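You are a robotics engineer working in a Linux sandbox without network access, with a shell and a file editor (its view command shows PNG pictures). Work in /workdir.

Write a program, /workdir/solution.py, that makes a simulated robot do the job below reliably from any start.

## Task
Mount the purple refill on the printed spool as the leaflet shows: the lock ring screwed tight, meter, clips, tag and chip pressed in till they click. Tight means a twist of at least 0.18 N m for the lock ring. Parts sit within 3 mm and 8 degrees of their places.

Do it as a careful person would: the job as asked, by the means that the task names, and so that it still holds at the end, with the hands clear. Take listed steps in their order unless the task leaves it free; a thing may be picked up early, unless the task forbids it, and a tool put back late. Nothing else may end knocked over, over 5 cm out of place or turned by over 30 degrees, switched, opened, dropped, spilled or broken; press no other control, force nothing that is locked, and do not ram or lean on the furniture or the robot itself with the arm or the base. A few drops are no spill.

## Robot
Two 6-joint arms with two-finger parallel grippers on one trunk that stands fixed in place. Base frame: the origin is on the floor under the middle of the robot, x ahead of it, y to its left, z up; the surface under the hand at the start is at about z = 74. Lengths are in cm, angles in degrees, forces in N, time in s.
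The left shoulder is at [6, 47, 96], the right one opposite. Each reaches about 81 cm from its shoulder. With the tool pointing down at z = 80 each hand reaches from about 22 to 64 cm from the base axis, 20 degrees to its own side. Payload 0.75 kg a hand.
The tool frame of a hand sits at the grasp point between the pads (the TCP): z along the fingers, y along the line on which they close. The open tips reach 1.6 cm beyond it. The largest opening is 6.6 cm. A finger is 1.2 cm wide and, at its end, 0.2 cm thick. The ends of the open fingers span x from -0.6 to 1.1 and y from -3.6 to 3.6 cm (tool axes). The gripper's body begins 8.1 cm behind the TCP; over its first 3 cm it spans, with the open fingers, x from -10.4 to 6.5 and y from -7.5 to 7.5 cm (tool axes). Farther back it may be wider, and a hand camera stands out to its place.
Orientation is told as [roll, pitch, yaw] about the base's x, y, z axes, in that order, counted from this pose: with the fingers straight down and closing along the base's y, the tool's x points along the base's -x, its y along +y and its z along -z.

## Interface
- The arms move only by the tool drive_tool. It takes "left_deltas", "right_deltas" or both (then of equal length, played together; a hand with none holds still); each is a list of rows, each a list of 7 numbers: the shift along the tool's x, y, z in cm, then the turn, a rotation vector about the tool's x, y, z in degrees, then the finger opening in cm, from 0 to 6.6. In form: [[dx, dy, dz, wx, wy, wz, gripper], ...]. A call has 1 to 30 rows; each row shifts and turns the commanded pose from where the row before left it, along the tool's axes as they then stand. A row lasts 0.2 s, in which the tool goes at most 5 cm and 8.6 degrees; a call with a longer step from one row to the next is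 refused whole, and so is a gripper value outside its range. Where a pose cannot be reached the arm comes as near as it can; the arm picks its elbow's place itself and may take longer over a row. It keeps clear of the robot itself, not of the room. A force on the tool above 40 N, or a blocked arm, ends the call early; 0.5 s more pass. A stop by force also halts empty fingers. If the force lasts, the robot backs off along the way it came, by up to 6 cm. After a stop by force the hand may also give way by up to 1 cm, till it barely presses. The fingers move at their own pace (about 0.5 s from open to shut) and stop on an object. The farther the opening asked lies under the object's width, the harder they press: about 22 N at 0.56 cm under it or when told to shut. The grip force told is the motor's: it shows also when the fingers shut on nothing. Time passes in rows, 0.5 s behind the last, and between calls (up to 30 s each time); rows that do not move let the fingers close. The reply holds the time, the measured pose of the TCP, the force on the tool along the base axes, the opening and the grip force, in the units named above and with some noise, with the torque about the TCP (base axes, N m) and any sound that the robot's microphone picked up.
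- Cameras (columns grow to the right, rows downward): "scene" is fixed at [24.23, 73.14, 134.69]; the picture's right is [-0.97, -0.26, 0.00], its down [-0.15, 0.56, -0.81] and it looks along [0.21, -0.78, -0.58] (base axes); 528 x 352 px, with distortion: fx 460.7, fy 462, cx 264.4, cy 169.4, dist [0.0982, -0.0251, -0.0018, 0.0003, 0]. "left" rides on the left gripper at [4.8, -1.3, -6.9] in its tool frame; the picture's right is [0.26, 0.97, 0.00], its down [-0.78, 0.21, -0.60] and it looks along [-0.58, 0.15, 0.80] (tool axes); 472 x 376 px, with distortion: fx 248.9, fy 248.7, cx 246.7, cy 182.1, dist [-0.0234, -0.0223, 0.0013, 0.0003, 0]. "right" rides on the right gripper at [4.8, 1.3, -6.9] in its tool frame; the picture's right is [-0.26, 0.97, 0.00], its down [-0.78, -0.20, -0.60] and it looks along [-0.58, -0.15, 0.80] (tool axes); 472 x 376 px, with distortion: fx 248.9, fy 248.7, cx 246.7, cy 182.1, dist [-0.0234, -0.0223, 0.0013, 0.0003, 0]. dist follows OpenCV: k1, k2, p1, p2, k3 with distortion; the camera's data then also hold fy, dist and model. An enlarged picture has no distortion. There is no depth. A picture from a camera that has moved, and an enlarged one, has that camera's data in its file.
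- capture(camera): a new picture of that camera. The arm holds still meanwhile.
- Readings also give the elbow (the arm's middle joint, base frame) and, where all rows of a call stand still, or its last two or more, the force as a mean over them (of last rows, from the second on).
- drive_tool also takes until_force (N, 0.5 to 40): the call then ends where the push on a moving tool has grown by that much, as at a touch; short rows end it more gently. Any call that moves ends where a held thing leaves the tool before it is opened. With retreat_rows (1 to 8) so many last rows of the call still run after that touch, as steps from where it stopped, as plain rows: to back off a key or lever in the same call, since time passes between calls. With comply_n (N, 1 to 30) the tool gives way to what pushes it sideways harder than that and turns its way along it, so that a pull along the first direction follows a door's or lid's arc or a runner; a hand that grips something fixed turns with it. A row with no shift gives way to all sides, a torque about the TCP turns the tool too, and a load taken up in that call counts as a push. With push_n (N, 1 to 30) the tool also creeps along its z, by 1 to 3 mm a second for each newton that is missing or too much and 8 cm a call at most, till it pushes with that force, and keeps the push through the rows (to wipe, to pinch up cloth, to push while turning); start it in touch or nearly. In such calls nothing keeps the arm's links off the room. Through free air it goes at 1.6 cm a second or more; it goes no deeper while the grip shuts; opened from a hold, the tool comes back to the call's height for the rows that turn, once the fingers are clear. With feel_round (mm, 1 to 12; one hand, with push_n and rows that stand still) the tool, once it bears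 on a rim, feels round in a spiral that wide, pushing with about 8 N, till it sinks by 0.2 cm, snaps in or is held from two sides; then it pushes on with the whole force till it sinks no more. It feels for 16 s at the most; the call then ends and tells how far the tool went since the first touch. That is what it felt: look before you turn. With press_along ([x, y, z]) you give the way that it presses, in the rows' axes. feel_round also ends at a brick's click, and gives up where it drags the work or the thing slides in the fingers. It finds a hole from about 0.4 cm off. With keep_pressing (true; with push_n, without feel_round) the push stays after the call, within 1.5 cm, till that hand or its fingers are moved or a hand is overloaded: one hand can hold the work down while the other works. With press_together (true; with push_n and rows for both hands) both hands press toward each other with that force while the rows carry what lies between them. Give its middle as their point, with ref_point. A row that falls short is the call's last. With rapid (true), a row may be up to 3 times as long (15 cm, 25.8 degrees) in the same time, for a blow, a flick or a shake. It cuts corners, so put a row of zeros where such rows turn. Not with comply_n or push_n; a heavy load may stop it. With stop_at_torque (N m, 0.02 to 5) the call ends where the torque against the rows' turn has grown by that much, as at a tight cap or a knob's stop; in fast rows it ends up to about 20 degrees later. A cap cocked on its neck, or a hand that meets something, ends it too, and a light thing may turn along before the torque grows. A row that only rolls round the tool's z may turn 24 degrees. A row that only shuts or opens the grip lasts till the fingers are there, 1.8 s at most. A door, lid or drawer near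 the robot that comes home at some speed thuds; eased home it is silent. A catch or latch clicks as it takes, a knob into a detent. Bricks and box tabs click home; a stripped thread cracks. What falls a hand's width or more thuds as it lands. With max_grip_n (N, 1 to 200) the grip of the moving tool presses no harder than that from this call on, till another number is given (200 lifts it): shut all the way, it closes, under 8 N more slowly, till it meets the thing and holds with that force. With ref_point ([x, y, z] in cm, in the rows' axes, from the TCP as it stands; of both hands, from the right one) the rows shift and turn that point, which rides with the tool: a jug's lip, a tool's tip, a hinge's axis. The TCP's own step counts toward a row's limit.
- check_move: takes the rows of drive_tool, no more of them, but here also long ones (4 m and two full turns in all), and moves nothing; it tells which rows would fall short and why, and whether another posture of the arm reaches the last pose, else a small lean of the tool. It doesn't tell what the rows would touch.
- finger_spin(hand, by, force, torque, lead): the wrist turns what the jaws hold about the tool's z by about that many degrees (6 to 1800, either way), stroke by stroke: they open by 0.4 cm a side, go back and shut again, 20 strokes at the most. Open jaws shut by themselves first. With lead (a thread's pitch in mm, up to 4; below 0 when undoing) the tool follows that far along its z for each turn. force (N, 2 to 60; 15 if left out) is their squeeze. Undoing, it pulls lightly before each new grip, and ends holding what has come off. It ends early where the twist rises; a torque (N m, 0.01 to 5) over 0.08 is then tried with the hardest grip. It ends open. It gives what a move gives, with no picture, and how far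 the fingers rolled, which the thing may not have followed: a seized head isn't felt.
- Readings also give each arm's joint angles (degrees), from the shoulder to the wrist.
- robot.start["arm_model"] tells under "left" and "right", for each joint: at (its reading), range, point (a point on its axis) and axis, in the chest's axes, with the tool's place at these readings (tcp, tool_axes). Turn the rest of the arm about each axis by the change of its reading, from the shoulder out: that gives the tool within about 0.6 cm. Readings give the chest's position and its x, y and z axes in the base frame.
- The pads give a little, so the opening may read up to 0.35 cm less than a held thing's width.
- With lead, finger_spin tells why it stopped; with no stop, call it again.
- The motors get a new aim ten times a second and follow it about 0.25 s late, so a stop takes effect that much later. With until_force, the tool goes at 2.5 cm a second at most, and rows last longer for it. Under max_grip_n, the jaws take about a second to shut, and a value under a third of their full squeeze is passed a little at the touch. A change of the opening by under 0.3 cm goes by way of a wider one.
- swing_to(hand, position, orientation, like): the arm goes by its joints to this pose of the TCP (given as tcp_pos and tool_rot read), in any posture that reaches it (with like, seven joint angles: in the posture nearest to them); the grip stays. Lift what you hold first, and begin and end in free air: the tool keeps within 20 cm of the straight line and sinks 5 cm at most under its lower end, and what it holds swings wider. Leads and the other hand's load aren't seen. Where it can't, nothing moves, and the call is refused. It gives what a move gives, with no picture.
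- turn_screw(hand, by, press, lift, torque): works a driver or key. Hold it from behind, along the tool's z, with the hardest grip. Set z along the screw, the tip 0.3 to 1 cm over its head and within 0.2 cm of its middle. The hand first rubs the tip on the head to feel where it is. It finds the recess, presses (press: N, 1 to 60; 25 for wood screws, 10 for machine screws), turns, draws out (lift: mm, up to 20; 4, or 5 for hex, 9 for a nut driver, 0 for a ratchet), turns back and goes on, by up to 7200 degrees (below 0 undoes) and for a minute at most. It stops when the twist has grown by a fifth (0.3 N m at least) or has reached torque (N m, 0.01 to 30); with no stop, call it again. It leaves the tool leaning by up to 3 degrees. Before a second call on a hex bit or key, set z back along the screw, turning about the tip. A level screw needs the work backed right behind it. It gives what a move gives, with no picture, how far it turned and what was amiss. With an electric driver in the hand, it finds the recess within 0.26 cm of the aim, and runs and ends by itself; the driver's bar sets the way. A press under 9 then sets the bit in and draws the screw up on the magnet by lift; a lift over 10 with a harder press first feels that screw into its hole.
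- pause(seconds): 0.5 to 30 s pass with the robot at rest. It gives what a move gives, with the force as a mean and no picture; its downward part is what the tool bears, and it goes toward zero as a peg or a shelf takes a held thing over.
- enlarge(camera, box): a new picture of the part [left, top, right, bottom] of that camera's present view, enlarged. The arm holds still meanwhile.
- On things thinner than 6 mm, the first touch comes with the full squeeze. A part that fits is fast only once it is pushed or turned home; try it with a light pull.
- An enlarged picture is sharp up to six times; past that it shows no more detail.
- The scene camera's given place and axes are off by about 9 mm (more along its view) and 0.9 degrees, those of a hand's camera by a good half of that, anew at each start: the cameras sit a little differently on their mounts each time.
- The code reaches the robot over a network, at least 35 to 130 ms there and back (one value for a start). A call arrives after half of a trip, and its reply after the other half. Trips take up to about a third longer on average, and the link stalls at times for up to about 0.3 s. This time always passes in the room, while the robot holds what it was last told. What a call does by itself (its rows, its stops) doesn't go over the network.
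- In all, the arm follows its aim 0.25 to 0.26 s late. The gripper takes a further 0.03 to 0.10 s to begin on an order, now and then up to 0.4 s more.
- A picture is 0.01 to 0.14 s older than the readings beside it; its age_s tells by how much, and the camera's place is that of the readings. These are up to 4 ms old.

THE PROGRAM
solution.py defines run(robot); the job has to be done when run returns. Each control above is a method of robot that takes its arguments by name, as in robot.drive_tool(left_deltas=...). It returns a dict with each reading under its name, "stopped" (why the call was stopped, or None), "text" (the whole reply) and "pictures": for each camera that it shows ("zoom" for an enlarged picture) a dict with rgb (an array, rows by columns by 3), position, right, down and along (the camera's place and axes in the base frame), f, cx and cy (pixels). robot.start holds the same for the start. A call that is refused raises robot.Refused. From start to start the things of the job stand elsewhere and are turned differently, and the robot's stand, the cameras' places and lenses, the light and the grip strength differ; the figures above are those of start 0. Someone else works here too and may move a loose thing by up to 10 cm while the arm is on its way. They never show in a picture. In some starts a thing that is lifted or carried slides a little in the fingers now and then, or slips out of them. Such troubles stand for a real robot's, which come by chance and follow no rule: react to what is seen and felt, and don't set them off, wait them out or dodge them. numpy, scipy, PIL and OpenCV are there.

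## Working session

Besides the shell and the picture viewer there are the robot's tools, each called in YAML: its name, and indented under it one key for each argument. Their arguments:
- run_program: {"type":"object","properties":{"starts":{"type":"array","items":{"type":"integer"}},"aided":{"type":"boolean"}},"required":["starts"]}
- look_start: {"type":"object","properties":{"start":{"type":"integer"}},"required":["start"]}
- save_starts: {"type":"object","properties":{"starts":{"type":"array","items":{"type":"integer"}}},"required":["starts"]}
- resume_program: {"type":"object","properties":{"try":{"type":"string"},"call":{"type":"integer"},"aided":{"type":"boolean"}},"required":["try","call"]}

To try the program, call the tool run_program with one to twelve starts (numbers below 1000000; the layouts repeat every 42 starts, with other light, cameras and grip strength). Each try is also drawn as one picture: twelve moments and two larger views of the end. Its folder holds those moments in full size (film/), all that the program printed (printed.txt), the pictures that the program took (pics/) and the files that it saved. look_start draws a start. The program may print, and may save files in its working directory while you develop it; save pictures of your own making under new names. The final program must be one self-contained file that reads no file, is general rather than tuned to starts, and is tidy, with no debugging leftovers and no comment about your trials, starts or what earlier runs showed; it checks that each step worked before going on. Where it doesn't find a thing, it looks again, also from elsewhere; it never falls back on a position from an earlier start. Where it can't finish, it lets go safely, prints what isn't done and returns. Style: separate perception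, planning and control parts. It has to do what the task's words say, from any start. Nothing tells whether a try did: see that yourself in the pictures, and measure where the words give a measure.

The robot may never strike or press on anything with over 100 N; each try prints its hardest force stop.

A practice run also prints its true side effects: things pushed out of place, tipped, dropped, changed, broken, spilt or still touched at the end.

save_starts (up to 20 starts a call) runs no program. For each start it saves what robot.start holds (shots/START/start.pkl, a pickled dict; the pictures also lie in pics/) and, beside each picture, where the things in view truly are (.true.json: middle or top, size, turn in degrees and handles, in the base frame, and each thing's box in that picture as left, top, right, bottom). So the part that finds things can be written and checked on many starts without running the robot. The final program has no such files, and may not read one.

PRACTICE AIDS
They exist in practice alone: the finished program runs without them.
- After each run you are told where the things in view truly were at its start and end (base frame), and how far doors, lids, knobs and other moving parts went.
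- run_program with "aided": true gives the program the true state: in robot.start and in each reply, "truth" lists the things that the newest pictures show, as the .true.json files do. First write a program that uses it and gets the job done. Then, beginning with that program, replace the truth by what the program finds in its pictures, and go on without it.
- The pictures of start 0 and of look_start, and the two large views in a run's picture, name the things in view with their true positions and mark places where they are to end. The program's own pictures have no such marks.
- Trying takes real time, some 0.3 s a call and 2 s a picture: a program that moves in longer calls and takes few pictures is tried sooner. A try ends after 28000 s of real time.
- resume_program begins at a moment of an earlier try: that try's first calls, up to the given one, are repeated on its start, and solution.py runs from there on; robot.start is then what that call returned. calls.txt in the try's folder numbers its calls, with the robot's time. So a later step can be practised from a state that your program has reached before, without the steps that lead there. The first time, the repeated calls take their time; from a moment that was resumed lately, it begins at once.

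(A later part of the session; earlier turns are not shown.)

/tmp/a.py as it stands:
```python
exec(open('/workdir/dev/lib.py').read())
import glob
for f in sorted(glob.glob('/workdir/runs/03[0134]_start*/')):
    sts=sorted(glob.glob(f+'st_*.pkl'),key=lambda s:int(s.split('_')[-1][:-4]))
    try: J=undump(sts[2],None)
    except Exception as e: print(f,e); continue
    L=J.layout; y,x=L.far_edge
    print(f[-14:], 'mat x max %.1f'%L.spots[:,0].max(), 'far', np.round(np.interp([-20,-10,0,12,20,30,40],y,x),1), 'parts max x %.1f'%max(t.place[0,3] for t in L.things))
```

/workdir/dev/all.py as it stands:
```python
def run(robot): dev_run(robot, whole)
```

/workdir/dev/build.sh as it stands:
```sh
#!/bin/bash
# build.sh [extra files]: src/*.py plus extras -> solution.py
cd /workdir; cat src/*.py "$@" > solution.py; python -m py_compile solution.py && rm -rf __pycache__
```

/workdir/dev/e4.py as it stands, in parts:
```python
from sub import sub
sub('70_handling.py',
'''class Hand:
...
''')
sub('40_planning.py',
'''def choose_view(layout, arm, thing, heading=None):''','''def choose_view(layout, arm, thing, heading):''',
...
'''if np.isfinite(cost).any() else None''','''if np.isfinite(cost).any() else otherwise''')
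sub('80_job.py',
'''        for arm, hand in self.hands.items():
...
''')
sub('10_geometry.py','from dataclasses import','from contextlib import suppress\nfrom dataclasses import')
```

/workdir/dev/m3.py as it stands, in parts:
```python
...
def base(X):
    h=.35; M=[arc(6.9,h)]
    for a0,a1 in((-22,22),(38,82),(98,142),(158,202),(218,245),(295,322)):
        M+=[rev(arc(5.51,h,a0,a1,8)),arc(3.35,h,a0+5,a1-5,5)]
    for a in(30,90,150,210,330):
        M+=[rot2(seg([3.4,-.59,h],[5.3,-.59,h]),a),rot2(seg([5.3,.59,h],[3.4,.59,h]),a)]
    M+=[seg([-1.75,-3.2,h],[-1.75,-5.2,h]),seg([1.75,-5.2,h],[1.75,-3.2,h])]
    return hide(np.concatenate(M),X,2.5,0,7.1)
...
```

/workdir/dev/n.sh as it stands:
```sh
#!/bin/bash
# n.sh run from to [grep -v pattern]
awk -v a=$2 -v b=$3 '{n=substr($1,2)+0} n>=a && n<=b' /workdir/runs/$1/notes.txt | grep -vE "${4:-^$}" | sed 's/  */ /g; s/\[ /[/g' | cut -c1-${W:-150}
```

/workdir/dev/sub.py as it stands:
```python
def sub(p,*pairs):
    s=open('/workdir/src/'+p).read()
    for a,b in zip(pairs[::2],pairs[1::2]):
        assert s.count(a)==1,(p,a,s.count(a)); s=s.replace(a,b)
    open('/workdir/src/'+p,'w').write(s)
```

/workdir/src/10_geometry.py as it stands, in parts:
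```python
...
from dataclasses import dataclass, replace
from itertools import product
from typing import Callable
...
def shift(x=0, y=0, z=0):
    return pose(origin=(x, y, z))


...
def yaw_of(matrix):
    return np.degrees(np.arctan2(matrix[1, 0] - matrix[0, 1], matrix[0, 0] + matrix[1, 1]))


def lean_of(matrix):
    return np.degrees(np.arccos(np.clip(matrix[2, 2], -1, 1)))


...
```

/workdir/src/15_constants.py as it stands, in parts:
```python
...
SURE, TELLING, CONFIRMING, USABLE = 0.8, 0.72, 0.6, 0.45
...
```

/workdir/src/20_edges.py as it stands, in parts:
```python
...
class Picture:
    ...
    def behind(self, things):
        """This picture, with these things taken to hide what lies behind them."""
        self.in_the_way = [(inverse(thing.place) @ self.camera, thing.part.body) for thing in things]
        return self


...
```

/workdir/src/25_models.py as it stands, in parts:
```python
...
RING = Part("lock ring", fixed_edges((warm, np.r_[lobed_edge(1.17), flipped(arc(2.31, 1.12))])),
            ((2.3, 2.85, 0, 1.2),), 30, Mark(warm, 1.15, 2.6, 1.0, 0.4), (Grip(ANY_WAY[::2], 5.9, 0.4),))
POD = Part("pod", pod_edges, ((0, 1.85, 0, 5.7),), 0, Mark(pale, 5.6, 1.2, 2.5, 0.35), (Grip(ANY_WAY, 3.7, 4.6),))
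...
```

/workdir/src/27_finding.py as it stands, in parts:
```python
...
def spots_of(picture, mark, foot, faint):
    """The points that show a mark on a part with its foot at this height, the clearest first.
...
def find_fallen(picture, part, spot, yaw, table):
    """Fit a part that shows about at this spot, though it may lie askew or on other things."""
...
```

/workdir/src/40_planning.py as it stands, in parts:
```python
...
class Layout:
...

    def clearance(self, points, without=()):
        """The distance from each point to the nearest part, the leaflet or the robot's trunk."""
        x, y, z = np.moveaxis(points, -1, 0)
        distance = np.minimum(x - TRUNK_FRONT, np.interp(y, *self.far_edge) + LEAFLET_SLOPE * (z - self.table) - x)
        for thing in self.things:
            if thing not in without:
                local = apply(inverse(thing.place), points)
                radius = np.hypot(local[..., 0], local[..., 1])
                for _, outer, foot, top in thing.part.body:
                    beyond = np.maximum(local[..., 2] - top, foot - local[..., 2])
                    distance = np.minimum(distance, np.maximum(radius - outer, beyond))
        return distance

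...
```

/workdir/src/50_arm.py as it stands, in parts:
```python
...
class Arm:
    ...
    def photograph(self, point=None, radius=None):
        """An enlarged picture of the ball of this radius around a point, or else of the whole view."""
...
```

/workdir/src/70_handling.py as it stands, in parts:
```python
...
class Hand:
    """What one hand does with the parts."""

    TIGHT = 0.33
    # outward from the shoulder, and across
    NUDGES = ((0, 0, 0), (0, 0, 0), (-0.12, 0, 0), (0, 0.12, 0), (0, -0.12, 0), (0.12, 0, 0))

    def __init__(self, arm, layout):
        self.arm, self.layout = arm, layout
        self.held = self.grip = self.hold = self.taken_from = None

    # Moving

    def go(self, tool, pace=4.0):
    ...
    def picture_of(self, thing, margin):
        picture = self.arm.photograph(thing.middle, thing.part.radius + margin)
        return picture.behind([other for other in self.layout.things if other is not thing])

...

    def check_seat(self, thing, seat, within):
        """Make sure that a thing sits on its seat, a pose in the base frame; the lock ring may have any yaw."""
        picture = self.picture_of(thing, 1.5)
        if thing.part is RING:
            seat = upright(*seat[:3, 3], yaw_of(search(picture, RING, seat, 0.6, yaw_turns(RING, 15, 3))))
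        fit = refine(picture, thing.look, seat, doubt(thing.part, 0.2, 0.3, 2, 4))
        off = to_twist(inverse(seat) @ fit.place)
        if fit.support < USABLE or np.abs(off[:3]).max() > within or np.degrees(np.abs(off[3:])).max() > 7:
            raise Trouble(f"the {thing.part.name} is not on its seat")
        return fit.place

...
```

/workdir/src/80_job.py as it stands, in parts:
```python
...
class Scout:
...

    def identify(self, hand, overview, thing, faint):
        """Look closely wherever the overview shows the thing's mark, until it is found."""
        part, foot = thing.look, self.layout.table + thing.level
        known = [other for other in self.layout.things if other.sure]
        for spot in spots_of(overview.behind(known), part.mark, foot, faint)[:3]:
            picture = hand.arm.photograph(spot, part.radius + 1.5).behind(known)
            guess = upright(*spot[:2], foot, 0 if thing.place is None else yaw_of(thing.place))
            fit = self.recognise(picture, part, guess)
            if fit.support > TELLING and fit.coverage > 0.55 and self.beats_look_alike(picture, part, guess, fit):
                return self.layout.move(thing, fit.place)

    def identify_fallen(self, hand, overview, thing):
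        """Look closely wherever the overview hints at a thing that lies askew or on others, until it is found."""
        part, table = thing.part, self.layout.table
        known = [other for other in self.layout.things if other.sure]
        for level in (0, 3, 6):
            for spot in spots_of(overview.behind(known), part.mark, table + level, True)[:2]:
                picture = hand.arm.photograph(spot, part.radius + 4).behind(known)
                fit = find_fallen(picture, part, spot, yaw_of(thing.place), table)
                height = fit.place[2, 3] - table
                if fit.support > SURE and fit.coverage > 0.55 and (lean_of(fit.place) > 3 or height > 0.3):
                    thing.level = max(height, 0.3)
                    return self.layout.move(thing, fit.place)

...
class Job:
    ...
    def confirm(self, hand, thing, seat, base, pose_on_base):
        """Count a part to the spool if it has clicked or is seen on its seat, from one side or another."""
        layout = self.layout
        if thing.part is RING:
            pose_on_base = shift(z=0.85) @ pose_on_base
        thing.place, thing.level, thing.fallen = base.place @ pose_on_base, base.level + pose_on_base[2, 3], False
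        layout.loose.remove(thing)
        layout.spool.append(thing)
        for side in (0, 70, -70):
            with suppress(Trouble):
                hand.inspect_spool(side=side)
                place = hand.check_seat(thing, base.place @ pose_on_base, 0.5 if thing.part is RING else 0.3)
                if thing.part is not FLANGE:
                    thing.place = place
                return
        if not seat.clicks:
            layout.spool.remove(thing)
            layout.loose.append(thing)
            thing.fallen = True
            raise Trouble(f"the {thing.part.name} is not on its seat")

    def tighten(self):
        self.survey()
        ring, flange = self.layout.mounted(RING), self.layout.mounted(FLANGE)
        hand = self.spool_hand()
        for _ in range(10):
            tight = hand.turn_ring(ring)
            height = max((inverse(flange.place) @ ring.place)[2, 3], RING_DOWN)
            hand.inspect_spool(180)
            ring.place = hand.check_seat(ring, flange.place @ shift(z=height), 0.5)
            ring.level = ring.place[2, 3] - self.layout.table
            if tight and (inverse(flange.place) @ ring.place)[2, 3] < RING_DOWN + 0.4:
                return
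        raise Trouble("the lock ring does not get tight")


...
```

```bash
cd /workdir/dev && cp /tmp/a.py ./a_tmp.py && python a_tmp.py
```

```text
s/030_start12/ mat x max 62.0 far [63.5 64.8 66.8 68.5 70.  77.2 77.2] parts max x 53.5
s/030_start17/ mat x max 62.0 far [77.2 77.2 77.2 65.  65.  64.8 64.5] parts max x 54.2
s/030_start20/ mat x max 66.0 far [66.2 66.2 66.2 66.2 66.2 77.2 77.2] parts max x 61.8
s/030_start21/ mat x max 62.0 far [77.2 66.5 65.8 65.  64.5 64.2 64.2] parts max x 50.7
s/030_start22/ mat x max 63.0 far [77.2 77.2 63.5 63.5 64.  64.  57.8] parts max x 52.7
s/030_start23/ mat x max 67.0 far [59.8 59.8 64.  72.5 72.2 72.  77.2] parts max x 60.1
s/030_start24/ mat x max 77.0 far [73.5 73.5 74.2 71.8 71.5 77.2 77.2] parts max x 61.7
s/030_start25/ mat x max 72.0 far [77.2 77.2 77.2 75.2 74.5 74.  73.5] parts max x 60.3
s/030_start26/ mat x max 62.0 far [77.2 65.2 64.8 64.  63.5 62.8 63. ] parts max x 51.1
ns/030_start6/ mat x max 66.0 far [66.  66.  65.2 65.8 64.2 63.5 63.5] parts max x 49.0
ns/031_start0/ mat x max 67.0 far [72.2 71.8 70.8 70.2 69.5 77.2 77.2] parts max x 63.1
s/031_start20/ mat x max 66.0 far [66.2 66.2 66.2 66.2 66.2 77.2 77.2] parts max x 62.0
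s/031_start23/ mat x max 67.0 far [72.8 72.8 72.5 72.5 72.2 72.  77.2] parts max x 60.1
s/031_start24/ mat x max 67.0 far [73.5 73.2 72.5 71.8 71.5 77.2 77.2] parts max x 61.8
s/031_start26/ mat x max 61.0 far [77.2 65.2 64.5 63.8 63.2 62.5 62.5] parts max x 51.1
s/033_start10/ mat x max 62.0 far [65.5 65.  63.2 61.8 61.8 61.8 65.5] parts max x 51.3
s/033_start13/ mat x max 62.0 far [77.2 77.2 77.2 65.8 65.  64.2 63.2] parts max x 53.4
ns/033_start5/ mat x max 62.0 far [69.2 68.  66.5 64.  62.8 76.  76. ] parts max x 52.6
s/034_start10/ mat x max 62.0 far [65.5 65.2 63.2 61.5 61.5 61.5 66.8] parts max x 51.5
s/034_start13/ mat x max 62.0 far [77.2 77.2 77.2 65.8 65.  64.2 63.5] parts max x 53.5
s/034_start24/ mat x max 67.0 far [73.5 73.  72.5 71.8 71.2 77.2 77.2] parts max x 61.9
ns/034_start5/ mat x max 62.0 far [69.2 68.2 66.5 64.2 63.  76.2 76.2] parts max x 52.7
```

```bash
cd /workdir/dev && rm a_tmp.py && cat > e_tmp.py <<'E'
from sub import sub
sub('40_planning.py', '''    def clearance(self, points, without=()):''', '''    def is_on_leaflet(self, point):
        return len(self.spots) > 0 and point[0] > np.interp(point[1], *self.far_edge)

    def clearance(self, points, without=()):''')
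sub('80_job.py', '''    def identify(self, hand, overview, thing, faint):
        """Look closely wherever the overview shows the thing's mark, until it is found."""
        part, foot = thing.look, self.layout.table + thing.level
        known = [other for other in self.layout.things if other.sure]
        for spot in spots_of(overview.behind(known), part.mark, foot, faint)[:3]:
            picture = hand.arm.photograph(spot, part.radius + 1.5).behind(known)
''', '''    def close_ups(self, hand, overview, part, foot, faint, margin):
        """The spots at which the overview shows the part's mark, each with an enlarged picture."""
        known = [thing for thing in self.layout.things if thing.sure]
        spots = spots_of(overview.behind(known), part.mark, foot, faint)
        for spot in [spot for spot in spots if not self.layout.is_on_leaflet(spot)][:3]:
            yield spot, hand.arm.photograph(spot, part.radius + margin).behind(known)

    def identify(self, hand, overview, thing, faint):
        """Look closely wherever the overview shows the thing's mark, until it is found."""
        part, foot = thing.look, self.layout.table + thing.level
        for spot, picture in self.close_ups(hand, overview, part, foot, faint, 1.5):
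''', '''        known = [other for other in self.layout.things if other.sure]
        for level in (0, 3, 6):
            for spot in spots_of(overview.behind(known), part.mark, table + level, True)[:2]:
                picture = hand.arm.photograph(spot, part.radius + 4).behind(known)
                fit = find_fallen(picture, part, spot, yaw_of(thing.place), table)
                height = fit.place[2, 3] - table
                if fit.support > SURE and fit.coverage > 0.55 and (lean_of(fit.place) > 3 or height > 0.3):
''', '''        for level in (0, 3, 6):
            for spot, picture in islice(self.close_ups(hand, overview, part, table + level, True, 4), 2):
                fit = find_fallen(picture, part, spot, yaw_of(thing.place), table)
                height = fit.place[2, 3] - table
                if fit.support > SURE and fit.coverage > 0.55 and height > (-0.5 if lean_of(fit.place) > 3 else 0.3):
''', '''hand.check_seat(thing, base.place @ pose_on_base, 0.5 if thing.part is RING else 0.3)''', '''hand.check_seat(thing, base.place @ pose_on_base)''',
'''hand.check_seat(ring, flange.place @ shift(z=height), 0.5)''', '''hand.check_seat(ring, flange.place @ shift(z=height))''')
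sub('10_geometry.py', 'from itertools import product', 'from itertools import islice, product')
sub('70_handling.py', '''    def check_seat(self, thing, seat, within):
        """Make sure that a thing sits on its seat, a pose in the base frame; the lock ring may have any yaw."""
        picture = self.picture_of(thing, 1.5)
''', '''    def check_seat(self, thing, seat):
        """Make sure that a thing sits on its seat, a pose in the base frame; the lock ring may have any yaw."""
        picture = self.picture_of(thing, 1.5)
        within = [0.3, 0.3, self.DEPTH_DOUBT[thing.part]] if thing.part in self.DEPTH_DOUBT else 0.3
''', '''np.abs(off[:3]).max() > within or''', '''(np.abs(off[:3]) > within).any() or''',
'''    TIGHT = 0.33
''', '''    TIGHT = 0.33
    DEPTH_DOUBT = {RING: 0.5, POD: 0.9}
''')
E
python e_tmp.py; rm e_tmp.py; grep -n "within" ../src/70_handling.py; grep -hE "check_seat lock" ../runs/03[01]*/notes.txt | sed 's/  */ /g; s/\[ /[/g' | awk '{print $5,$6,$12,$13,$14}' | tr '\n' ';'
```

```text
63:        """Come down to a tool pose, and bring a point of the tool to within this distance of its place."""
120:        within = [0.3, 0.3, self.DEPTH_DOUBT[thing.part]] if thing.part in self.DEPTH_DOUBT else 0.3
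125:        if fit.support < USABLE or (np.abs(off[:3]) > within).any() or np.degrees(np.abs(off[3:])).max() > 7:
s1.00 c1.00 [-0.03 0.04 0.13;s1.00 c1.00 [-0.11 -0.08 -0.04;s1.00 c1.00 [-0. -0.11 -0.07;s1.00 c1.00 [-0.04 -0.04 0.02;s1.00 c1.00 [-0.08 -0.04 0.07;s1.00 c0.85 [-0.04 -0.02 0.09;s1.00 c0.85 [-0.04 -0.03 0.08;s0.99 c1.00 [0.07 -0.11 0.28;s1.00 c1.00 [-0.08 0.04 0.06;s1.00 c1.00 [-0.11 0.02 0.06;s1.00 c1.00 [-0.12 0.06 0.09;s1.00 c0.84 [-0.09 0.05 0.;s1.00 c0.85 [-0.01 0.02 0.11;s1.00 c1.00 [0.11 -0.06 0.07;s1.00 c1.00 [-0. 0.01 0.11;s1.00 c1.00 [-0.06 0.01 0.14;s1.00 c1.00 [-0.07 0.04 0.06;s1.00 c0.83 [-0.04 0.11 0.08;s1.00 c0.89 [0.02 -0.02 0.15;s1.00 c1.00 [-0.04 0.03 0.13;s1.00 c1.00 [-0.06 -0.04 0.11;s1.00 c1.00 [-0.02 -0.02 0.09;s1.00 c1.00 [-0.05 -0.08 -0.03;s1.00 c0.83 [-0.03 -0.12 -0.12;s0.99 c1.00 [0.03 -0.01 0.06;s1.00 c0.84 [-0.04 -0.04 0.03;s1.00 c1.00 [-0.04 -0.03 0.19;s1.00 c1.00 [-0.06 0.06 0.08;s1.00 c1.00 [-0.05 0.02 0.06;s1.00 c1.00 [-0.07 0.02 0.11;s1.00 c1.00 [-0.08 0.03 0.09;s0.98 c0.85 [-0.09 0.03 0.01;s1.00 c0.85 [-0.07 0.03 0.09;s1.00 c1.00 [-0.01 0.06 0.15;s1.00 c1.00 [-0.01 0.03 0.03;s1.00 c1.00 [0.01 -0.05 -0.01;s1.00 c1.00 [-0.03 -0.06 0.05;s1.00 c0.93 [-0.07 -0.06 0.04;s0.99 c0.87 [-0.04 -0.02 0.02;s0.99 c1.00 [-0.02 0. 0.08;s1.00 c1.00 [0.03 -0. 0.16;s1.00 c1.00 [-0.03 0.07 0.09;s1.00 c1.00 [0. 0.02 0.08;s1.00 c1.00 [-0.12 0.01 0.14;s1.00 c0.84 [-0.12 0.04 0.07;s1.00 c0.84 [-0.08 0.08 0.09;s1.00 c1.00 [-0.04 -0.12 0.18;s1.00 c1.00 [-0.06 0.05 0.1;s0.99 c1.00 [-0.06 0.03 0.07;s1.00 c1.00 [-0.06 0.06 0.06;s1.00 c1.00 [-0.05 0.04 0.11;s1.00 c0.84 [-0.05 0.02 0.08;s0.99 c1.00 [0.11 0.11 0.15;s0.99 c1.00 [-0.06 0.03 0.08;s1.00 c1.00 [-0.07 0.08 0.04;s1.00 c1.00 [-0.02 -0. 0.1;s1.00 c1.00 [-0.11 0.04 0.01;s1.00 c1.00 [-0.07 0.05 -0.04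;s1.00 c0.85 [-0.06 0.05 0.1;s1.00 c0.84 [-0.1 0.05 0.06;s1.00 c1.00 [0.04 0.07 0.17;s1.00 c1.00 [-0.09 0.05 0.07;s1.00 c1.00 [-0.06 0.04 0.07;s1.00 c1.00 [-0.1 -0.03 0.16;s1.00 c1.00 [-0.02 0.04 0.1;s1.00 c1.00 [-0.04 0.02 0.08;s1.00 c0.84 [-0.05 0.08 0.11;s1.00 c0.89 [0.02 0. 0.11;s0.99 c1.00 [-0.1 0.01 0.14;s1.00 c1.00 [-0.11 0.06 -0.02;s1.00 c1.00 [-0.12 0.04 -0.07;s0.99 c1.00 [-0.08 0.03 0.01;s1.00 c1.00 [-0.02 -0. 0.06;s1.00 c0.93 [-0.06 0.02 0.03;s1.00 c0.85 [-0.05 0.08 0.06;s1.00 c1.00 [0. 0.01 0.12;s1.00 c1.00 [0.03 0.05 0.14;s1.00 c1.00 [0.01 0. 0.1;s1.00 c1.00 [-0.03 -0.03 0.01;s1.00 c1.00 [-0.06 -0.05 -0.02;s1.00 c0.86 [-0.06 -0.04 0.08;s1.00 c0.87 [-0.04 -0.02 0.05;s0.99 c0.92 [-0.01 0.01 0.09;s1.00 c1.00 [0.07 -0.13 0.17;s1.00 c1.00 [-0.05 -0.04 0.2;s1.00 c1.00 [-0.05 0.05 0.12;s1.00 c1.00 [-0.07 0.03 0.14;s1.00 c1.00 [-0.06 0.03 0.12;s1.00 c0.85 [-0.07 0.04 0.1;
```

```bash
cd /workdir/dev && python - <<'E'
from sub import sub
sub('70_handling.py', 'within = [0.3, 0.3, self.DEPTH_DOUBT[thing.part]] if thing.part in self.DEPTH_DOUBT else 0.3', 'within = [0.3, 0.3, self.DEPTH_DOUBT.get(thing.part, 0.3)]')
E
cd /workdir && dev/build.sh dev/dev.py dev/all.py
```

```text
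(no output)
```

run_program:
  starts: [43,44,45,46,47,49,50,51]
  aided: true

```text
start 43: the program ran to its end; ended at 892 s after 689 calls; force stops 0; side effects: none; picture: runs/035_start43/film.png
truly, at the start (base frame, cm): spool hub middle [48.0, 3.9, 77.5], turned 169.0 degrees; refill coil middle [51.9, 27.1, 76.1], turned 5.0 degrees; spool flange middle [45.9, -14.3, 74.6], turned -175.0 degrees; desiccant pod middle [33.5, 39.6, 76.8], turned 63.0 degrees; lock ring middle [31.7, -3.0, 74.6], turned -109.0 degrees; humidity meter middle [30.0, 20.0, 74.8], turned 44.0 degrees; filament clip middle [36.5, 5.0, 74.6], turned 29.0 degrees; filament clip middle [26.9, 7.9, 74.6], turned 156.0 degrees; material tag middle [33.1, -11.7, 74.6], turned 16.0 degrees; colour chip middle [39.8, 16.5, 74.6], turned 37.0 degrees; blue pulley middle [42.0, 38.0, 74.8], turned 90.0 degrees; folded blue t-shirt middle [60.0, -39.8, 77.1], turned -89.0 degrees; folded blue t-shirt middle [60.8, -39.3, 75.0], turned -91.0 degrees
truly, at the end (base frame, cm): spool hub middle [41.8, 17.4, 77.5], turned 44.0 degrees; refill coil middle [41.8, 17.4, 76.5], turned -114.0 degrees; spool flange middle [41.8, 17.4, 79.2], turned 44.0 degrees; desiccant pod middle [41.8, 17.5, 77.2], turned 64.0 degrees; lock ring middle [41.8, 17.4, 80.4], turned 172.0 degrees; humidity meter middle [41.8, 17.4, 81.2], turned 44.0 degrees; filament clip middle [46.3, 21.8, 79.7], turned 43.0 degrees; filament clip middle [37.3, 13.0, 79.7], turned -136.0 degrees; material tag middle [45.0, 14.1, 79.6], turned 44.0 degrees; colour chip middle [38.6, 20.7, 79.6], turned 44.0 degrees; blue pulley middle [42.0, 38.0, 74.8], turned 90.0 degrees; brown mailer right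 inner wall middle [37.3, 47.9, 74.1], turned to -0.0 degrees (shut 90.0, open 0.0); brown mailer right wall top middle [37.3, 51.2, 74.1], turned to -0.0 degrees (shut 90.0, open 0.0); brown mailer right front ear middle [29.2, 55.8, 74.1], turned to -0.0 degrees (shut 90.0, open 0.0); brown mailer right outer wall middle [37.3, 54.6, 74.1], turned to -0.0 degrees (shut 90.0, open 0.0); brown mailer right back ear middle [45.4, 55.8, 74.1], turned to 0.0 degrees (shut 90.0, open 0.0)
truly, parts that move: brown mailer right inner wall turns from 90 (shut) to 0 (open) degrees: -0 at the start, -0 to -0 on the way, -0 at the end; brown mailer right wall top turns from 90 (shut) to 0 (open) degrees: -0 at the start, -0 to -0 on the way, -0 at the end; brown mailer right back ear turns from 90 (shut) to 0 (open) degrees: 0 at the start, 0 to 0 on the way, 0 at the end; brown mailer right outer wall turns from 90 (shut) to 0 (open) degrees: -0 at the start, -0 to -0 on the way, -0 at the end; brown mailer right front ear turns from 90 (shut) to 0 (open) degrees: -0 at the start, -0 to -0 on the way, -0 at the end; brown mailer right lid wing turns from 90 (shut) to 0 (open) degrees: 0 at the start, 0 to 0 on the way, 0 at the end
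#124 Trouble with the hub: the hub slipped out of the fingers.
#220 Trouble with the flange: the flange slipped out of the fingers.
#689 The refill is mounted.
t=892 calls=689

start 44: the program ran to its end; ended at 776 s after 541 calls; force stops 0; side effects: none; picture: runs/035_start44/film.png
truly, at the start (base frame, cm): spool hub middle [39.0, 1.2, 77.5], turned -90.0 degrees; refill coil middle [47.7, 21.0, 76.1], turned 34.0 degrees; spool flange middle [47.2, -16.8, 74.6], turned 4.0 degrees; desiccant pod middle [32.9, -17.7, 76.8], turned -81.0 degrees; lock ring middle [24.0, -6.0, 74.6], turned -111.0 degrees; humidity meter middle [27.1, 12.8, 74.8], turned 82.0 degrees; filament clip middle [27.3, 19.8, 74.6], turned 164.0 degrees; filament clip middle [32.5, 21.8, 74.6], turned 42.0 degrees; material tag middle [24.5, -20.2, 74.6], turned -111.0 degrees; colour chip middle [55.1, -4.9, 74.6], turned 128.0 degrees; folded blue t-shirt middle [55.0, -44.8, 77.1], turned -89.0 degrees; blue pulley middle [37.0, 33.0, 74.8], turned 90.0 degrees; folded blue t-shirt middle [55.8, -44.3, 75.0], turned -91.0 degrees
truly, at the end (base frame, cm): spool hub middle [36.0, 4.8, 77.5], turned -27.0 degrees; refill coil middle [36.0, 4.9, 76.5], turned 37.0 degrees; spool flange middle [36.0, 4.8, 79.2], turned -27.0 degrees; desiccant pod middle [35.9, 4.7, 77.2], turned -64.0 degrees; lock ring middle [36.0, 4.8, 80.4], turned -41.0 degrees; humidity meter middle [36.0, 4.8, 81.2], turned 153.0 degrees; filament clip middle [30.4, 7.7, 79.7], turned 153.0 degrees; filament clip middle [41.6, 1.9, 79.7], turned -28.0 degrees; material tag middle [33.9, 0.7, 79.6], turned -27.0 degrees; colour chip middle [38.1, 8.9, 79.6], turned 155.0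 degrees; brown mailer right inner wall middle [32.3, 42.9, 74.1], turned to -0.0 degrees (shut 90.0, open 0.0); blue pulley middle [37.0, 33.0, 74.8], turned 90.0 degrees; brown mailer right wall top middle [32.3, 46.2, 74.1], turned to -0.0 degrees (shut 90.0, open 0.0); brown mailer right outer wall middle [32.3, 49.6, 74.1], turned to -0.0 degrees (shut 90.0, open 0.0); brown mailer right front ear middle [24.2, 50.8, 74.1], turned to -0.0 degrees (shut 90.0, open 0.0); brown mailer right back ear middle [40.3, 50.8, 74.1], turned to 0.0 degrees (shut 90.0, open 0.0)
truly, parts that move: brown mailer right inner wall turns from 90 (shut) to 0 (open) degrees: -0 at the start, -0 to -0 on the way, -0 at the end; brown mailer right wall top turns from 90 (shut) to 0 (open) degrees: -0 at the start, -0 to -0 on the way, -0 at the end; brown mailer right outer wall turns from 90 (shut) to 0 (open) degrees: -0 at the start, -0 to -0 on the way, -0 at the end; brown mailer right back ear turns from 90 (shut) to 0 (open) degrees: 0 at the start, 0 to 0 on the way, 0 at the end; brown mailer right front ear turns from 90 (shut) to 0 (open) degrees: -0 at the start, -0 to -0 on the way, -0 at the end; brown mailer right lid wing turns from 90 (shut) to 0 (open) degrees: 0 at the start, 0 to 0 on the way, 0 at the end
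#541 The refill is mounted.
t=776 calls=541

start 45: the program ran to its end; ended at 870 s after 627 calls; force stops 0; side effects: none; picture: runs/035_start45/film.png
truly, at the start (base frame, cm): spool hub middle [57.6, 7.6, 77.5], turned 172.0 degrees; refill coil middle [59.0, 30.2, 76.1], turned 7.0 degrees; spool flange middle [55.8, -10.6, 74.6], turned 180.0 degrees; desiccant pod middle [32.3, 19.3, 76.8], turned -102.0 degrees; lock ring middle [35.2, -2.7, 74.6], turned -85.0 degrees; humidity meter middle [38.8, 18.5, 74.8], turned -4.0 degrees; filament clip middle [41.0, -7.7, 74.6], turned 141.0 degrees; filament clip middle [45.8, 2.2, 74.6], turned 174.0 degrees; material tag middle [44.5, 18.0, 74.6], turned -105.0 degrees; colour chip middle [37.7, 4.3, 74.6], turned 108.0 degrees; folded blue t-shirt middle [65.0, -34.8, 77.1], turned -89.0 degrees; folded blue t-shirt middle [65.8, -34.3, 75.0], turned -91.0 degrees
truly, at the end (base frame, cm): spool hub middle [41.1, 31.0, 77.5], turned 81.0 degrees; refill coil middle [41.1, 31.0, 76.5], turned -15.0 degrees; spool flange middle [41.1, 31.0, 79.2], turned 81.0 degrees; desiccant pod middle [41.0, 31.0, 77.2], turned -81.0 degrees; lock ring middle [41.1, 31.0, 80.4], turned -143.0 degrees; humidity meter middle [41.1, 31.0, 81.2], turned 81.0 degrees; filament clip middle [40.1, 24.7, 79.7], turned 81.0 degrees; filament clip middle [42.1, 37.2, 79.7], turned -99.0 degrees; material tag middle [45.6, 30.2, 79.6], turned -99.0 degrees; colour chip middle [36.5, 31.7, 79.6], turned 171.0 degrees; brown mailer right inner wall middle [42.3, 52.9, 74.1], turned to -0.0 degrees (shut 90.0, open 0.0); brown mailer right front ear middle [34.2, 60.8, 74.1], turned to -0.0 degrees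 (shut 90.0, open 0.0); brown mailer right outer wall middle [42.3, 59.6, 74.1], turned to -0.0 degrees (shut 90.0, open 0.0); brown mailer front wall middle [34.1, 71.5, 74.1], turned to 0.0 degrees (shut 90.0, open 0.0); brown mailer middle [42.3, 71.5, 74.1], turned -90.0 degrees; folded blue t-shirt middle [65.0, -34.8, 77.1], turned -89.0 degrees
truly, parts that move: brown mailer right inner wall turns from 90 (shut) to 0 (open) degrees: -0 at the start, -0 to -0 on the way, -0 at the end; brown mailer right outer wall turns from 90 (shut) to 0 (open) degrees: -0 at the start, -0 to -0 on the way, -0 at the end; brown mailer right front ear turns from 90 (shut) to 0 (open) degrees: -0 at the start, -0 to -0 on the way, -0 at the end; brown mailer right lid wing turns from 90 (shut) to 0 (open) degrees: 0 at the start, 0 to 0 on the way, 0 at the end; brown mailer right wall top turns from 90 (shut) to 0 (open) degrees: -0 at the start, -0 to -0 on the way, -0 at the end; brown mailer right back ear turns from 90 (shut) to 0 (open) degrees: 0 at the start, 0 to 0 on the way, 0 at the end; brown mailer front wall turns from 90 (shut) to 0 (open) degrees: 0 at the start, 0 to 0 on the way, 0 at the end; brown mailer lid turns from 90 (shut) to 0 (open) degrees: -0 at the start, -0 to -0 on the way, -0 at the end
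#627 The refill is mounted.
t=870 calls=627

start 46: the program ran to its end; ended at 931 s after 688 calls; force stops 0; side effects: none; picture: runs/035_start46/film.png
truly, at the start (base frame, cm): spool hub middle [52.5, 16.9, 77.5], turned -90.0 degrees; refill coil middle [51.1, 33.9, 76.1], turned -160.0 degrees; spool flange middle [57.6, -0.9, 74.6], turned -107.0 degrees; desiccant pod middle [38.3, 33.5, 76.8], turned -91.0 degrees; lock ring middle [33.2, 6.5, 74.6], turned -92.0 degrees; humidity meter middle [63.5, 33.1, 74.8], turned 172.0 degrees; filament clip middle [40.7, 3.3, 74.6], turned -19.0 degrees; filament clip middle [45.7, -8.3, 74.6], turned -63.0 degrees; material tag middle [42.2, 14.5, 74.6], turned -136.0 degrees; colour chip middle [42.2, 22.8, 74.6], turned 136.0 degrees; blue pulley middle [47.0, 48.0, 74.8], turned 90.0 degrees
truly, at the end (base frame, cm): spool hub middle [36.5, 24.4, 77.5], turned 174.0 degrees; refill coil middle [36.5, 24.5, 76.5], turned 88.0 degrees; spool flange middle [36.5, 24.4, 79.2], turned 174.0 degrees; desiccant pod middle [36.5, 24.4, 77.2], turned -37.0 degrees; lock ring middle [36.5, 24.4, 80.4], turned 179.0 degrees; humidity meter middle [36.5, 24.4, 81.2], turned 174.0 degrees; filament clip middle [30.3, 25.1, 79.7], turned -5.0 degrees; filament clip middle [42.8, 23.8, 79.7], turned -6.0 degrees; material tag middle [37.0, 29.0, 79.6], turned 174.0 degrees; colour chip middle [36.0, 19.9, 79.6], turned 84.0 degrees; blue pulley middle [47.0, 48.0, 74.8], turned 90.0 degrees; brown mailer right inner wall middle [42.3, 57.9, 74.1], turned to -0.0 degrees (shut 90.0, open 0.0); brown mailer right wall top middle [42.3, 61.2, 74.1], turned to -0.0 degrees (shut 90.0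, open 0.0); brown mailer right front ear middle [34.2, 65.8, 74.1], turned to -0.0 degrees (shut 90.0, open 0.0); brown mailer right outer wall middle [42.3, 64.6, 74.1], turned to -0.0 degrees (shut 90.0, open 0.0); brown mailer right back ear middle [50.4, 65.8, 74.1], turned to 0.0 degrees (shut 90.0, open 0.0)
truly, parts that move: brown mailer right inner wall turns from 90 (shut) to 0 (open) degrees: -0 at the start, -0 to -0 on the way, -0 at the end; brown mailer right wall top turns from 90 (shut) to 0 (open) degrees: -0 at the start, -0 to -0 on the way, -0 at the end; brown mailer right back ear turns from 90 (shut) to 0 (open) degrees: 0 at the start, 0 to 0 on the way, 0 at the end; brown mailer right outer wall turns from 90 (shut) to 0 (open) degrees: -0 at the start, -0 to -0 on the way, -0 at the end; brown mailer right front ear turns from 90 (shut) to 0 (open) degrees: -0 at the start, -0 to -0 on the way, -0 at the end
#114 Trouble with the hub: the hub is not where it was.
#468 Trouble with the meter: the fingers did not get hold of the meter.
#688 The refill is mounted.
t=931 calls=688

start 47: the program ran to its end; ended at 1257 s after 842 calls; force stops 0; side effects: none; picture: runs/035_start47/film.png
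truly, at the start (base frame, cm): spool hub middle [50.8, 7.5, 77.5], turned 57.0 degrees; refill coil middle [52.6, 26.2, 76.1], turned -100.0 degrees; spool flange middle [47.7, -14.3, 74.6], turned 33.0 degrees; desiccant pod middle [28.0, -14.2, 76.8], turned 107.0 degrees; lock ring middle [32.9, -2.3, 74.6], turned -91.0 degrees; humidity meter middle [34.7, 29.3, 74.8], turned -51.0 degrees; filament clip middle [25.9, -9.1, 74.6], turned 3.0 degrees; filament clip middle [31.1, 19.2, 74.6], turned 51.0 degrees; material tag middle [32.3, -8.5, 74.6], turned 32.0 degrees; colour chip middle [30.1, 15.4, 74.6], turned -81.0 degrees; folded blue t-shirt middle [60.0, -39.8, 77.1], turned -89.0 degrees; folded blue t-shirt middle [60.8, -39.3, 75.0], turned -91.0 degrees; blue pulley middle [42.0, 38.0, 74.8], turned 90.0 degrees
truly, at the end (base frame, cm): spool hub middle [41.6, 15.7, 77.5], turned -86.0 degrees; refill coil middle [41.7, 15.6, 76.5], turned 69.0 degrees; spool flange middle [41.6, 15.7, 79.2], turned -86.0 degrees; desiccant pod middle [41.6, 15.6, 77.2], turned 132.0 degrees; lock ring middle [41.6, 15.7, 80.4], turned 99.0 degrees; humidity meter middle [41.6, 15.7, 81.2], turned -86.0 degrees; filament clip middle [41.2, 22.0, 79.7], turned 94.0 degrees; filament clip middle [42.1, 9.4, 79.7], turned 94.0 degrees; material tag middle [37.1, 15.4, 79.8], turned 92.0 degrees; colour chip middle [46.2, 16.0, 79.6], turned 4.0 degrees; blue pulley middle [42.0, 38.0, 74.8], turned 90.0 degrees; brown mailer right inner wall middle [37.3, 47.9, 74.1], turned to -0.0 degrees (shut 90.0, open 0.0); brown mailer right wall top middle [37.3, 51.2, 74.1], turned to -0.0 degrees (shut 90.0, open 0.0); brown mailer right front ear middle [29.2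, 55.8, 74.1], turned to -0.0 degrees (shut 90.0, open 0.0); brown mailer right outer wall middle [37.3, 54.6, 74.1], turned to -0.0 degrees (shut 90.0, open 0.0); brown mailer right back ear middle [45.4, 55.8, 74.1], turned to 0.0 degrees (shut 90.0, open 0.0)
truly, parts that move: brown mailer right inner wall turns from 90 (shut) to 0 (open) degrees: -0 at the start, -0 to -0 on the way, -0 at the end; brown mailer right wall top turns from 90 (shut) to 0 (open) degrees: -0 at the start, -0 to -0 on the way, -0 at the end; brown mailer right outer wall turns from 90 (shut) to 0 (open) degrees: -0 at the start, -0 to -0 on the way, -0 at the end; brown mailer right back ear turns from 90 (shut) to 0 (open) degrees: 0 at the start, 0 to 0 on the way, 0 at the end; brown mailer right lid wing turns from 90 (shut) to 0 (open) degrees: 0 at the start, 0 to 0 on the way, 0 at the end; brown mailer right front ear turns from 90 (shut) to 0 (open) degrees: -0 at the start, -0 to -0 on the way, -0 at the end
#450 Trouble with the meter: the meter slipped out of the fingers.
#528 Trouble with the meter: the meter is not where it was.
#842 The refill is mounted.
t=1257 calls=842

start 49: the program ran to its end; ended at 1700 s after 937 calls; force stops 0; side effects: none; picture: runs/035_start49/film.png
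truly, at the start (base frame, cm): spool hub middle [55.3, 0.1, 77.5], turned -81.0 degrees; refill coil middle [56.9, 19.0, 76.1], turned 120.0 degrees; spool flange middle [58.9, -19.2, 74.6], turned -127.0 degrees; desiccant pod middle [44.3, 17.9, 76.8], turned -2.0 degrees; lock ring middle [39.7, -1.7, 74.6], turned -96.0 degrees; humidity meter middle [37.3, 17.0, 74.8], turned 130.0 degrees; filament clip middle [42.9, -23.3, 74.6], turned -80.0 degrees; filament clip middle [40.8, 10.1, 74.6], turned 47.0 degrees; material tag middle [46.4, -19.4, 74.6], turned 81.0 degrees; colour chip middle [39.0, -14.7, 74.6], turned 52.0 degrees; folded blue t-shirt middle [70.0, -44.8, 77.1], turned -89.0 degrees; folded blue t-shirt middle [70.8, -44.3, 75.0], turned -91.0 degrees; blue pulley middle [52.0, 33.0, 74.8], turned 90.0 degrees
truly, at the end (base frame, cm): spool hub middle [42.1, 21.2, 77.5], turned 178.0 degrees; refill coil middle [42.1, 21.2, 76.5], turned 117.0 degrees; spool flange middle [42.1, 21.2, 79.2], turned 177.0 degrees; desiccant pod middle [42.1, 21.2, 77.2], turned 55.0 degrees; lock ring middle [42.1, 21.2, 80.4], turned 169.0 degrees; humidity meter middle [41.0, 3.4, 74.8], turned 126.0 degrees; filament clip middle [42.9, -23.3, 74.6], turned -80.0 degrees; filament clip middle [40.8, 10.1, 74.6], turned 47.0 degrees; material tag middle [46.4, -19.4, 74.6], turned 81.0 degrees; colour chip middle [39.0, -14.7, 74.6], turned 52.0 degrees; brown mailer right front ear middle [39.2, 50.8, 74.1], turned to -0.0 degrees (shut 90.0, open 0.0); brown mailer right inner wall middle [47.3, 42.9, 74.1], turned to -0.0 degrees (shut 90.0, open 0.0); brown mailer right wall top middle [47.3, 46.2, 74.1], turned to -0.0 degrees (shut 90.0, open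 0.0); brown mailer right outer wall middle [47.3, 49.6, 74.1], turned to -0.0 degrees (shut 90.0, open 0.0); blue pulley middle [52.0, 33.0, 74.8], turned 90.0 degrees; brown mailer front wall middle [39.1, 61.5, 74.1], turned to 0.0 degrees (shut 90.0, open 0.0)
truly, parts that move: brown mailer right inner wall turns from 90 (shut) to 0 (open) degrees: -0 at the start, -0 to -0 on the way, -0 at the end; brown mailer right wall top turns from 90 (shut) to 0 (open) degrees: -0 at the start, -0 to -0 on the way, -0 at the end; brown mailer right outer wall turns from 90 (shut) to 0 (open) degrees: -0 at the start, -0 to -0 on the way, -0 at the end; brown mailer right front ear turns from 90 (shut) to 0 (open) degrees: -0 at the start, -0 to -0 on the way, -0 at the end; brown mailer right back ear turns from 90 (shut) to 0 (open) degrees: 0 at the start, 0 to 0 on the way, 0 at the end; brown mailer front wall turns from 90 (shut) to 0 (open) degrees: 0 at the start, 0 to 0 on the way, 0 at the end; brown mailer right lid wing turns from 90 (shut) to 0 (open) degrees: 0 at the start, 0 to 0 on the way, 0 at the end
#516 Trouble with the meter: the meter slipped out of the fingers.
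#617 Trouble with the meter: the meter is not where it was.
#688 Trouble with the meter: there is no way to move the meter.
#758 Trouble with the meter: there is no way to move the meter.
#845 Trouble with the meter: the meter is not where it was.
#936 Trouble with the meter: the meter is not where it was.
#937 Not done: the meter, the clip, the clip, the tag, the chip.
t=1700 calls=937

start 50: the program ran to its end; ended at 806 s after 583 calls; force stops 0; side effects: none; picture: runs/035_start50/film.png
truly, at the start (base frame, cm): spool hub middle [48.7, -3.1, 77.5], turned 90.0 degrees; refill coil middle [57.1, 17.1, 76.1], turned -82.0 degrees; spool flange middle [57.9, -19.8, 74.6], turned 97.0 degrees; desiccant pod middle [42.4, 24.7, 76.8], turned -114.0 degrees; lock ring middle [34.4, -12.0, 74.6], turned -91.0 degrees; humidity meter middle [40.9, 14.4, 74.8], turned -47.0 degrees; filament clip middle [33.9, -5.9, 74.6], turned -61.0 degrees; filament clip middle [34.9, 16.7, 74.6], turned 62.0 degrees; material tag middle [33.8, -1.1, 74.6], turned 18.0 degrees; colour chip middle [45.1, -15.9, 74.6], turned 48.0 degrees; blue pulley middle [47.0, 33.0, 74.8], turned 90.0 degrees; brown mailer right inner wall middle [42.3, 42.9, 74.1], turned to -0.0 degrees (shut 90.0, open 0.0); brown mailer right wall top middle [42.3, 46.2, 74.1], turned to -0.0 degrees (shut 90.0, open 0.0)
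truly, at the end (base frame, cm): spool hub middle [37.4, 4.8, 77.5], turned 96.0 degrees; refill coil middle [37.4, 4.7, 76.5], turned -57.0 degrees; spool flange middle [37.4, 4.8, 79.2], turned 95.0 degrees; desiccant pod middle [37.4, 4.7, 77.2], turned -108.0 degrees; lock ring middle [37.4, 4.8, 80.4], turned -68.0 degrees; humidity meter middle [37.4, 4.8, 81.2], turned -85.0 degrees; filament clip middle [37.9, -1.5, 79.7], turned -85.0 degrees; filament clip middle [36.8, 11.1, 79.7], turned 95.0 degrees; material tag middle [42.0, 5.2, 79.7], turned 96.0 degrees; colour chip middle [32.8, 4.4, 79.7], turned 5.0 degrees; brown mailer right front ear middle [34.2, 50.8, 74.1], turned to -0.0 degrees (shut 90.0, open 0.0); brown mailer right inner wall middle [42.3, 42.9, 74.1], turned to -0.0 degrees (shut 90.0, open 0.0); brown mailer right wall top middle [42.3, 46.2, 74.1], turned to -0.0 degrees (shut 90.0, open 0.0); brown mailer right outer wall middle [42.3, 49.6, 74.1], turned to -0.0 degrees (shut 90.0, open 0.0); blue pulley middle [47.0, 33.0, 74.8], turned 90.0 degrees; brown mailer front wall middle [34.1, 61.5, 74.1], turned to 0.0 degrees (shut 90.0, open 0.0)
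truly, parts that move: brown mailer right inner wall turns from 90 (shut) to 0 (open) degrees: -0 at the start, -0 to -0 on the way, -0 at the end; brown mailer right wall top turns from 90 (shut) to 0 (open) degrees: -0 at the start, -0 to -0 on the way, -0 at the end; brown mailer right outer wall turns from 90 (shut) to 0 (open) degrees: -0 at the start, -0 to -0 on the way, -0 at the end; brown mailer right front ear turns from 90 (shut) to 0 (open) degrees: -0 at the start, -0 to -0 on the way, -0 at the end; brown mailer right back ear turns from 90 (shut) to 0 (open) degrees: 0 at the start, 0 to 0 on the way, 0 at the end; brown mailer front wall turns from 90 (shut) to 0 (open) degrees: 0 at the start, 0 to 0 on the way, 0 at the end
#583 The refill is mounted.
t=806 calls=583

start 51: the program ran to its end; ended at 790 s after 571 calls; force stops 0; side effects: none; picture: runs/035_start51/film.png
truly, at the start (base frame, cm): spool hub middle [49.2, 19.6, 77.5], turned -81.0 degrees; refill coil middle [45.9, 39.4, 76.1], turned 45.0 degrees; spool flange middle [47.0, -0.6, 74.6], turned 158.0 degrees; desiccant pod middle [32.2, -1.6, 76.8], turned -71.0 degrees; lock ring middle [31.3, 17.9, 74.6], turned -79.0 degrees; humidity meter middle [29.5, 43.2, 74.8], turned -10.0 degrees; filament clip middle [32.7, 8.5, 74.6], turned 74.0 degrees; filament clip middle [34.1, 32.6, 74.6], turned 90.0 degrees; material tag middle [38.0, 21.2, 74.6], turned -2.0 degrees; colour chip middle [25.1, 13.5, 74.6], turned -66.0 degrees; blue pulley middle [42.0, 53.0, 74.8], turned 90.0 degrees; brown mailer right inner wall middle [37.3, 62.9, 74.1], turned to -0.0 degrees (shut 90.0, open 0.0); brown mailer right wall top middle [37.3, 66.2, 74.1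], turned to -0.0 degrees (shut 90.0, open 0.0); folded blue t-shirt middle [60.0, -24.8, 77.1], turned -89.0 degrees; folded blue t-shirt middle [60.8, -24.3, 75.0], turned -91.0 degrees; leaflet middle [74.0, 31.3, 87.3], turned -97.0 degrees
truly, at the end (base frame, cm): spool hub middle [48.9, 20.4, 77.5], turned -45.0 degrees; refill coil middle [48.9, 20.3, 76.5], turned 45.0 degrees; spool flange middle [48.9, 20.4, 79.2], turned -45.0 degrees; lock ring middle [48.9, 20.4, 80.4], turned -53.0 degrees; humidity meter middle [48.9, 20.4, 81.2], turned -46.0 degrees; filament clip middle [53.3, 15.9, 79.7], turned 134.0 degrees; filament clip middle [44.5, 24.9, 79.7], turned 135.0 degrees; material tag middle [45.6, 17.2, 79.6], turned 134.0 degrees; colour chip middle [52.2, 23.6, 79.6], turned -45.0 degrees; blue pulley middle [42.0, 53.0, 74.8], turned 90.0 degrees; brown mailer right inner wall middle [37.3, 62.9, 74.1], turned to -0.0 degrees (shut 90.0, open 0.0); brown mailer right wall top middle [37.3, 66.2, 74.1], turned to -0.0 degrees (shut 90.0, open 0.0); brown mailer right front ear middle [29.2, 70.8, 74.1], turned to -0.0 degrees (shut 90.0, open 0.0); folded blue t-shirt middle [60.0, -24.8, 77.1], turned -89.0 degrees; brown mailer right outer wall middle [37.3, 69.6, 74.1], turned to -0.0 degrees (shut 90.0, open 0.0); folded blue t-shirt middle [60.8, -24.3, 75.0], turned -91.0 degrees
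truly, parts that move: brown mailer right inner wall turns from 90 (shut) to 0 (open) degrees: -0 at the start, -0 to -0 on the way, -0 at the end; brown mailer right wall top turns from 90 (shut) to 0 (open) degrees: -0 at the start, -0 to -0 on the way, -0 at the end; brown mailer right outer wall turns from 90 (shut) to 0 (open) degrees: -0 at the start, -0 to -0 on the way, -0 at the end; brown mailer right back ear turns from 90 (shut) to 0 (open) degrees: 0 at the start, 0 to 0 on the way, 0 at the end; brown mailer right front ear turns from 90 (shut) to 0 (open) degrees: -0 at the start, -0 to -0 on the way, -0 at the end
#135 Trouble with the flange: the flange slipped out of the fingers.
#571 The refill is mounted.
t=790 calls=571
```

```bash
cd /workdir && W=175 dev/n.sh 035_start49 490 700 'identify (pod|clip|tag|chip|flange|hub)|descend' | grep -vE "identify[a-z_]* meter s0\.[0-5]" | head -70
```

```text
#490 lower 2.40 -> 2.54 [-0.02 -0.09 -0.17 -0.18 -0.08] F[0.3 0. 0.6]
#490 slide_on True
#494 locate flange s1.00 c0.62 (42.29 20.99 78.49 y177.6 l0.1) T[0.19 -0.21 -0.11 y1 tilt0]
#495 check_seat pod s1.00 c0.77 (42.28 20.99 74.23 y57.9 l0.3) [0.02 0.01 -0.05 0.1 0.27 -0. ] T[0.20 -0.21 -0.17 y0 tilt0]
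#495 PRINT Done: the pod.
#495 STEP the meter t=717
#495 survey 
#497 take meter left final=True w=4.5 askew=0.0 from (46.11 8.00 76.61 y-15.2 l9.9) to (42.27 21.00 82.99 y-17.4 l9.9) t=717
#501 locate meter s1.00 c1.00 (46.16 7.98 73.87 y-0.3 l0.1) T[0.26 -0.22 -0.13 y-0 tilt0]
#504 locate meter s1.00 c1.00 (46.13 7.99 73.79 y-0.2 l0.0) T[0.23 -0.21 -0.21 y-0 tilt0]
#509 grab opening 4.20/4.50
#510 check_hold meter s1.00 c0.87 (46.22 7.79 73.82 y-4.0 l0.8) [0.13 -0.06 0.04 -0.63 0.43 -3.86] T[0.22 -0.10 -0.18 y1 tilt1] open 4.20
#512 check_hold meter s1.00 c0.87 (46.30 7.59 75.63 y-4.5 l1.2) [0.01 -0.01 -0.01 -0.18 -0.06 -0.32] T[0.20 -0.19 -0.17 y1 tilt1] open 4.20
#515 slack 0.0 3.19
#516 !! drive_tool ['stopped in row 1 (left hand): the held thing left the tool; the commanded pose is now the measured one']
#516 PRINT Trouble with the meter: the meter slipped out of the fingers.
#516 survey 
#564 identify meter s0.71 c0.53 (46.30 -18.86 73.82 y-98.7 l0.2) T[5.30 -22.26 -0.18 y-45 tilt180]
#590 identify_fallen meter s0.72 c1.00 (85.16 -11.51 75.56 y-11.3 l12.6) T[44.20 -14.72 1.56 y43 tilt180]
#598 identify_fallen meter s0.78 c0.99 (48.35 -18.94 77.74 y-79.5 l45.4) T[7.47 -22.93 3.74 y-26 tilt180]
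#600 identify_fallen meter s0.79 c1.00 (47.12 -15.02 81.07 y98.2 l46.4) T[6.21 -19.03 7.07 y-28 tilt180]
#602 identify_fallen meter s0.72 c1.00 (49.73 -16.65 79.92 y-73.7 l40.1) T[8.73 -20.60 5.92 y-20 tilt180]
#603 identify_fallen meter s0.70 c1.00 (41.96 21.08 82.15 y26.9 l43.0) T[0.56 17.27 8.15 y81 tilt180]
#609 identify_fallen meter s0.65 c1.00 (69.65 21.21 76.27 y114.4 l43.3) T[29.22 17.95 2.27 y-12 tilt180]
#610 identify_fallen meter s0.71 c0.86 (61.96 23.18 83.27 y171.4 l43.7) T[21.54 19.91 9.27 y45 tilt180]
#611 identify_fallen meter s0.76 c0.56 (79.66 15.30 72.65 y-31.2 l43.2) T[38.86 11.35 -1.35 y23 tilt180]
#612 identify_fallen meter s0.66 c1.00 (67.97 21.79 77.30 y115.5 l43.7) T[27.54 18.52 3.30 y-11 tilt180]
#613 identify_fallen meter s0.93 c0.85 (41.57 19.07 79.68 y-85.1 l35.3) T[0.50 15.18 5.68 y-31 tilt180]
#615 take meter left final=False w=4.5 askew=0 from (41.32 17.47 82.03 y-100.0 l25.3) to (38.97 3.01 76.73 y-15.0 l10.0) t=988
#617 locate meter s0.56 c1.00 (41.74 20.47 83.24 y-92.9 l39.3) T[0.70 16.54 9.24 y-39 tilt180]
#617 PRINT Trouble with the meter: the meter is not where it was.
#617 survey 
#665 identify meter s0.71 c0.60 (46.45 -18.98 73.80 y-98.6 l0.2) T[5.45 -22.38 -0.20 y-45 tilt180]
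#686 identify meter s0.62 c0.16 (14.67 39.58 73.89 y-8.1 l0.0) T[-26.33 36.18 -0.11 y46 tilt180]
#688 identify_fallen meter s0.86 c1.00 (78.81 5.06 77.43 y-13.8 l45.1) T[38.41 1.74 3.43 y40 tilt180]
#688 PRINT Trouble with the meter: there is no way to move the meter.
#688 survey 
```

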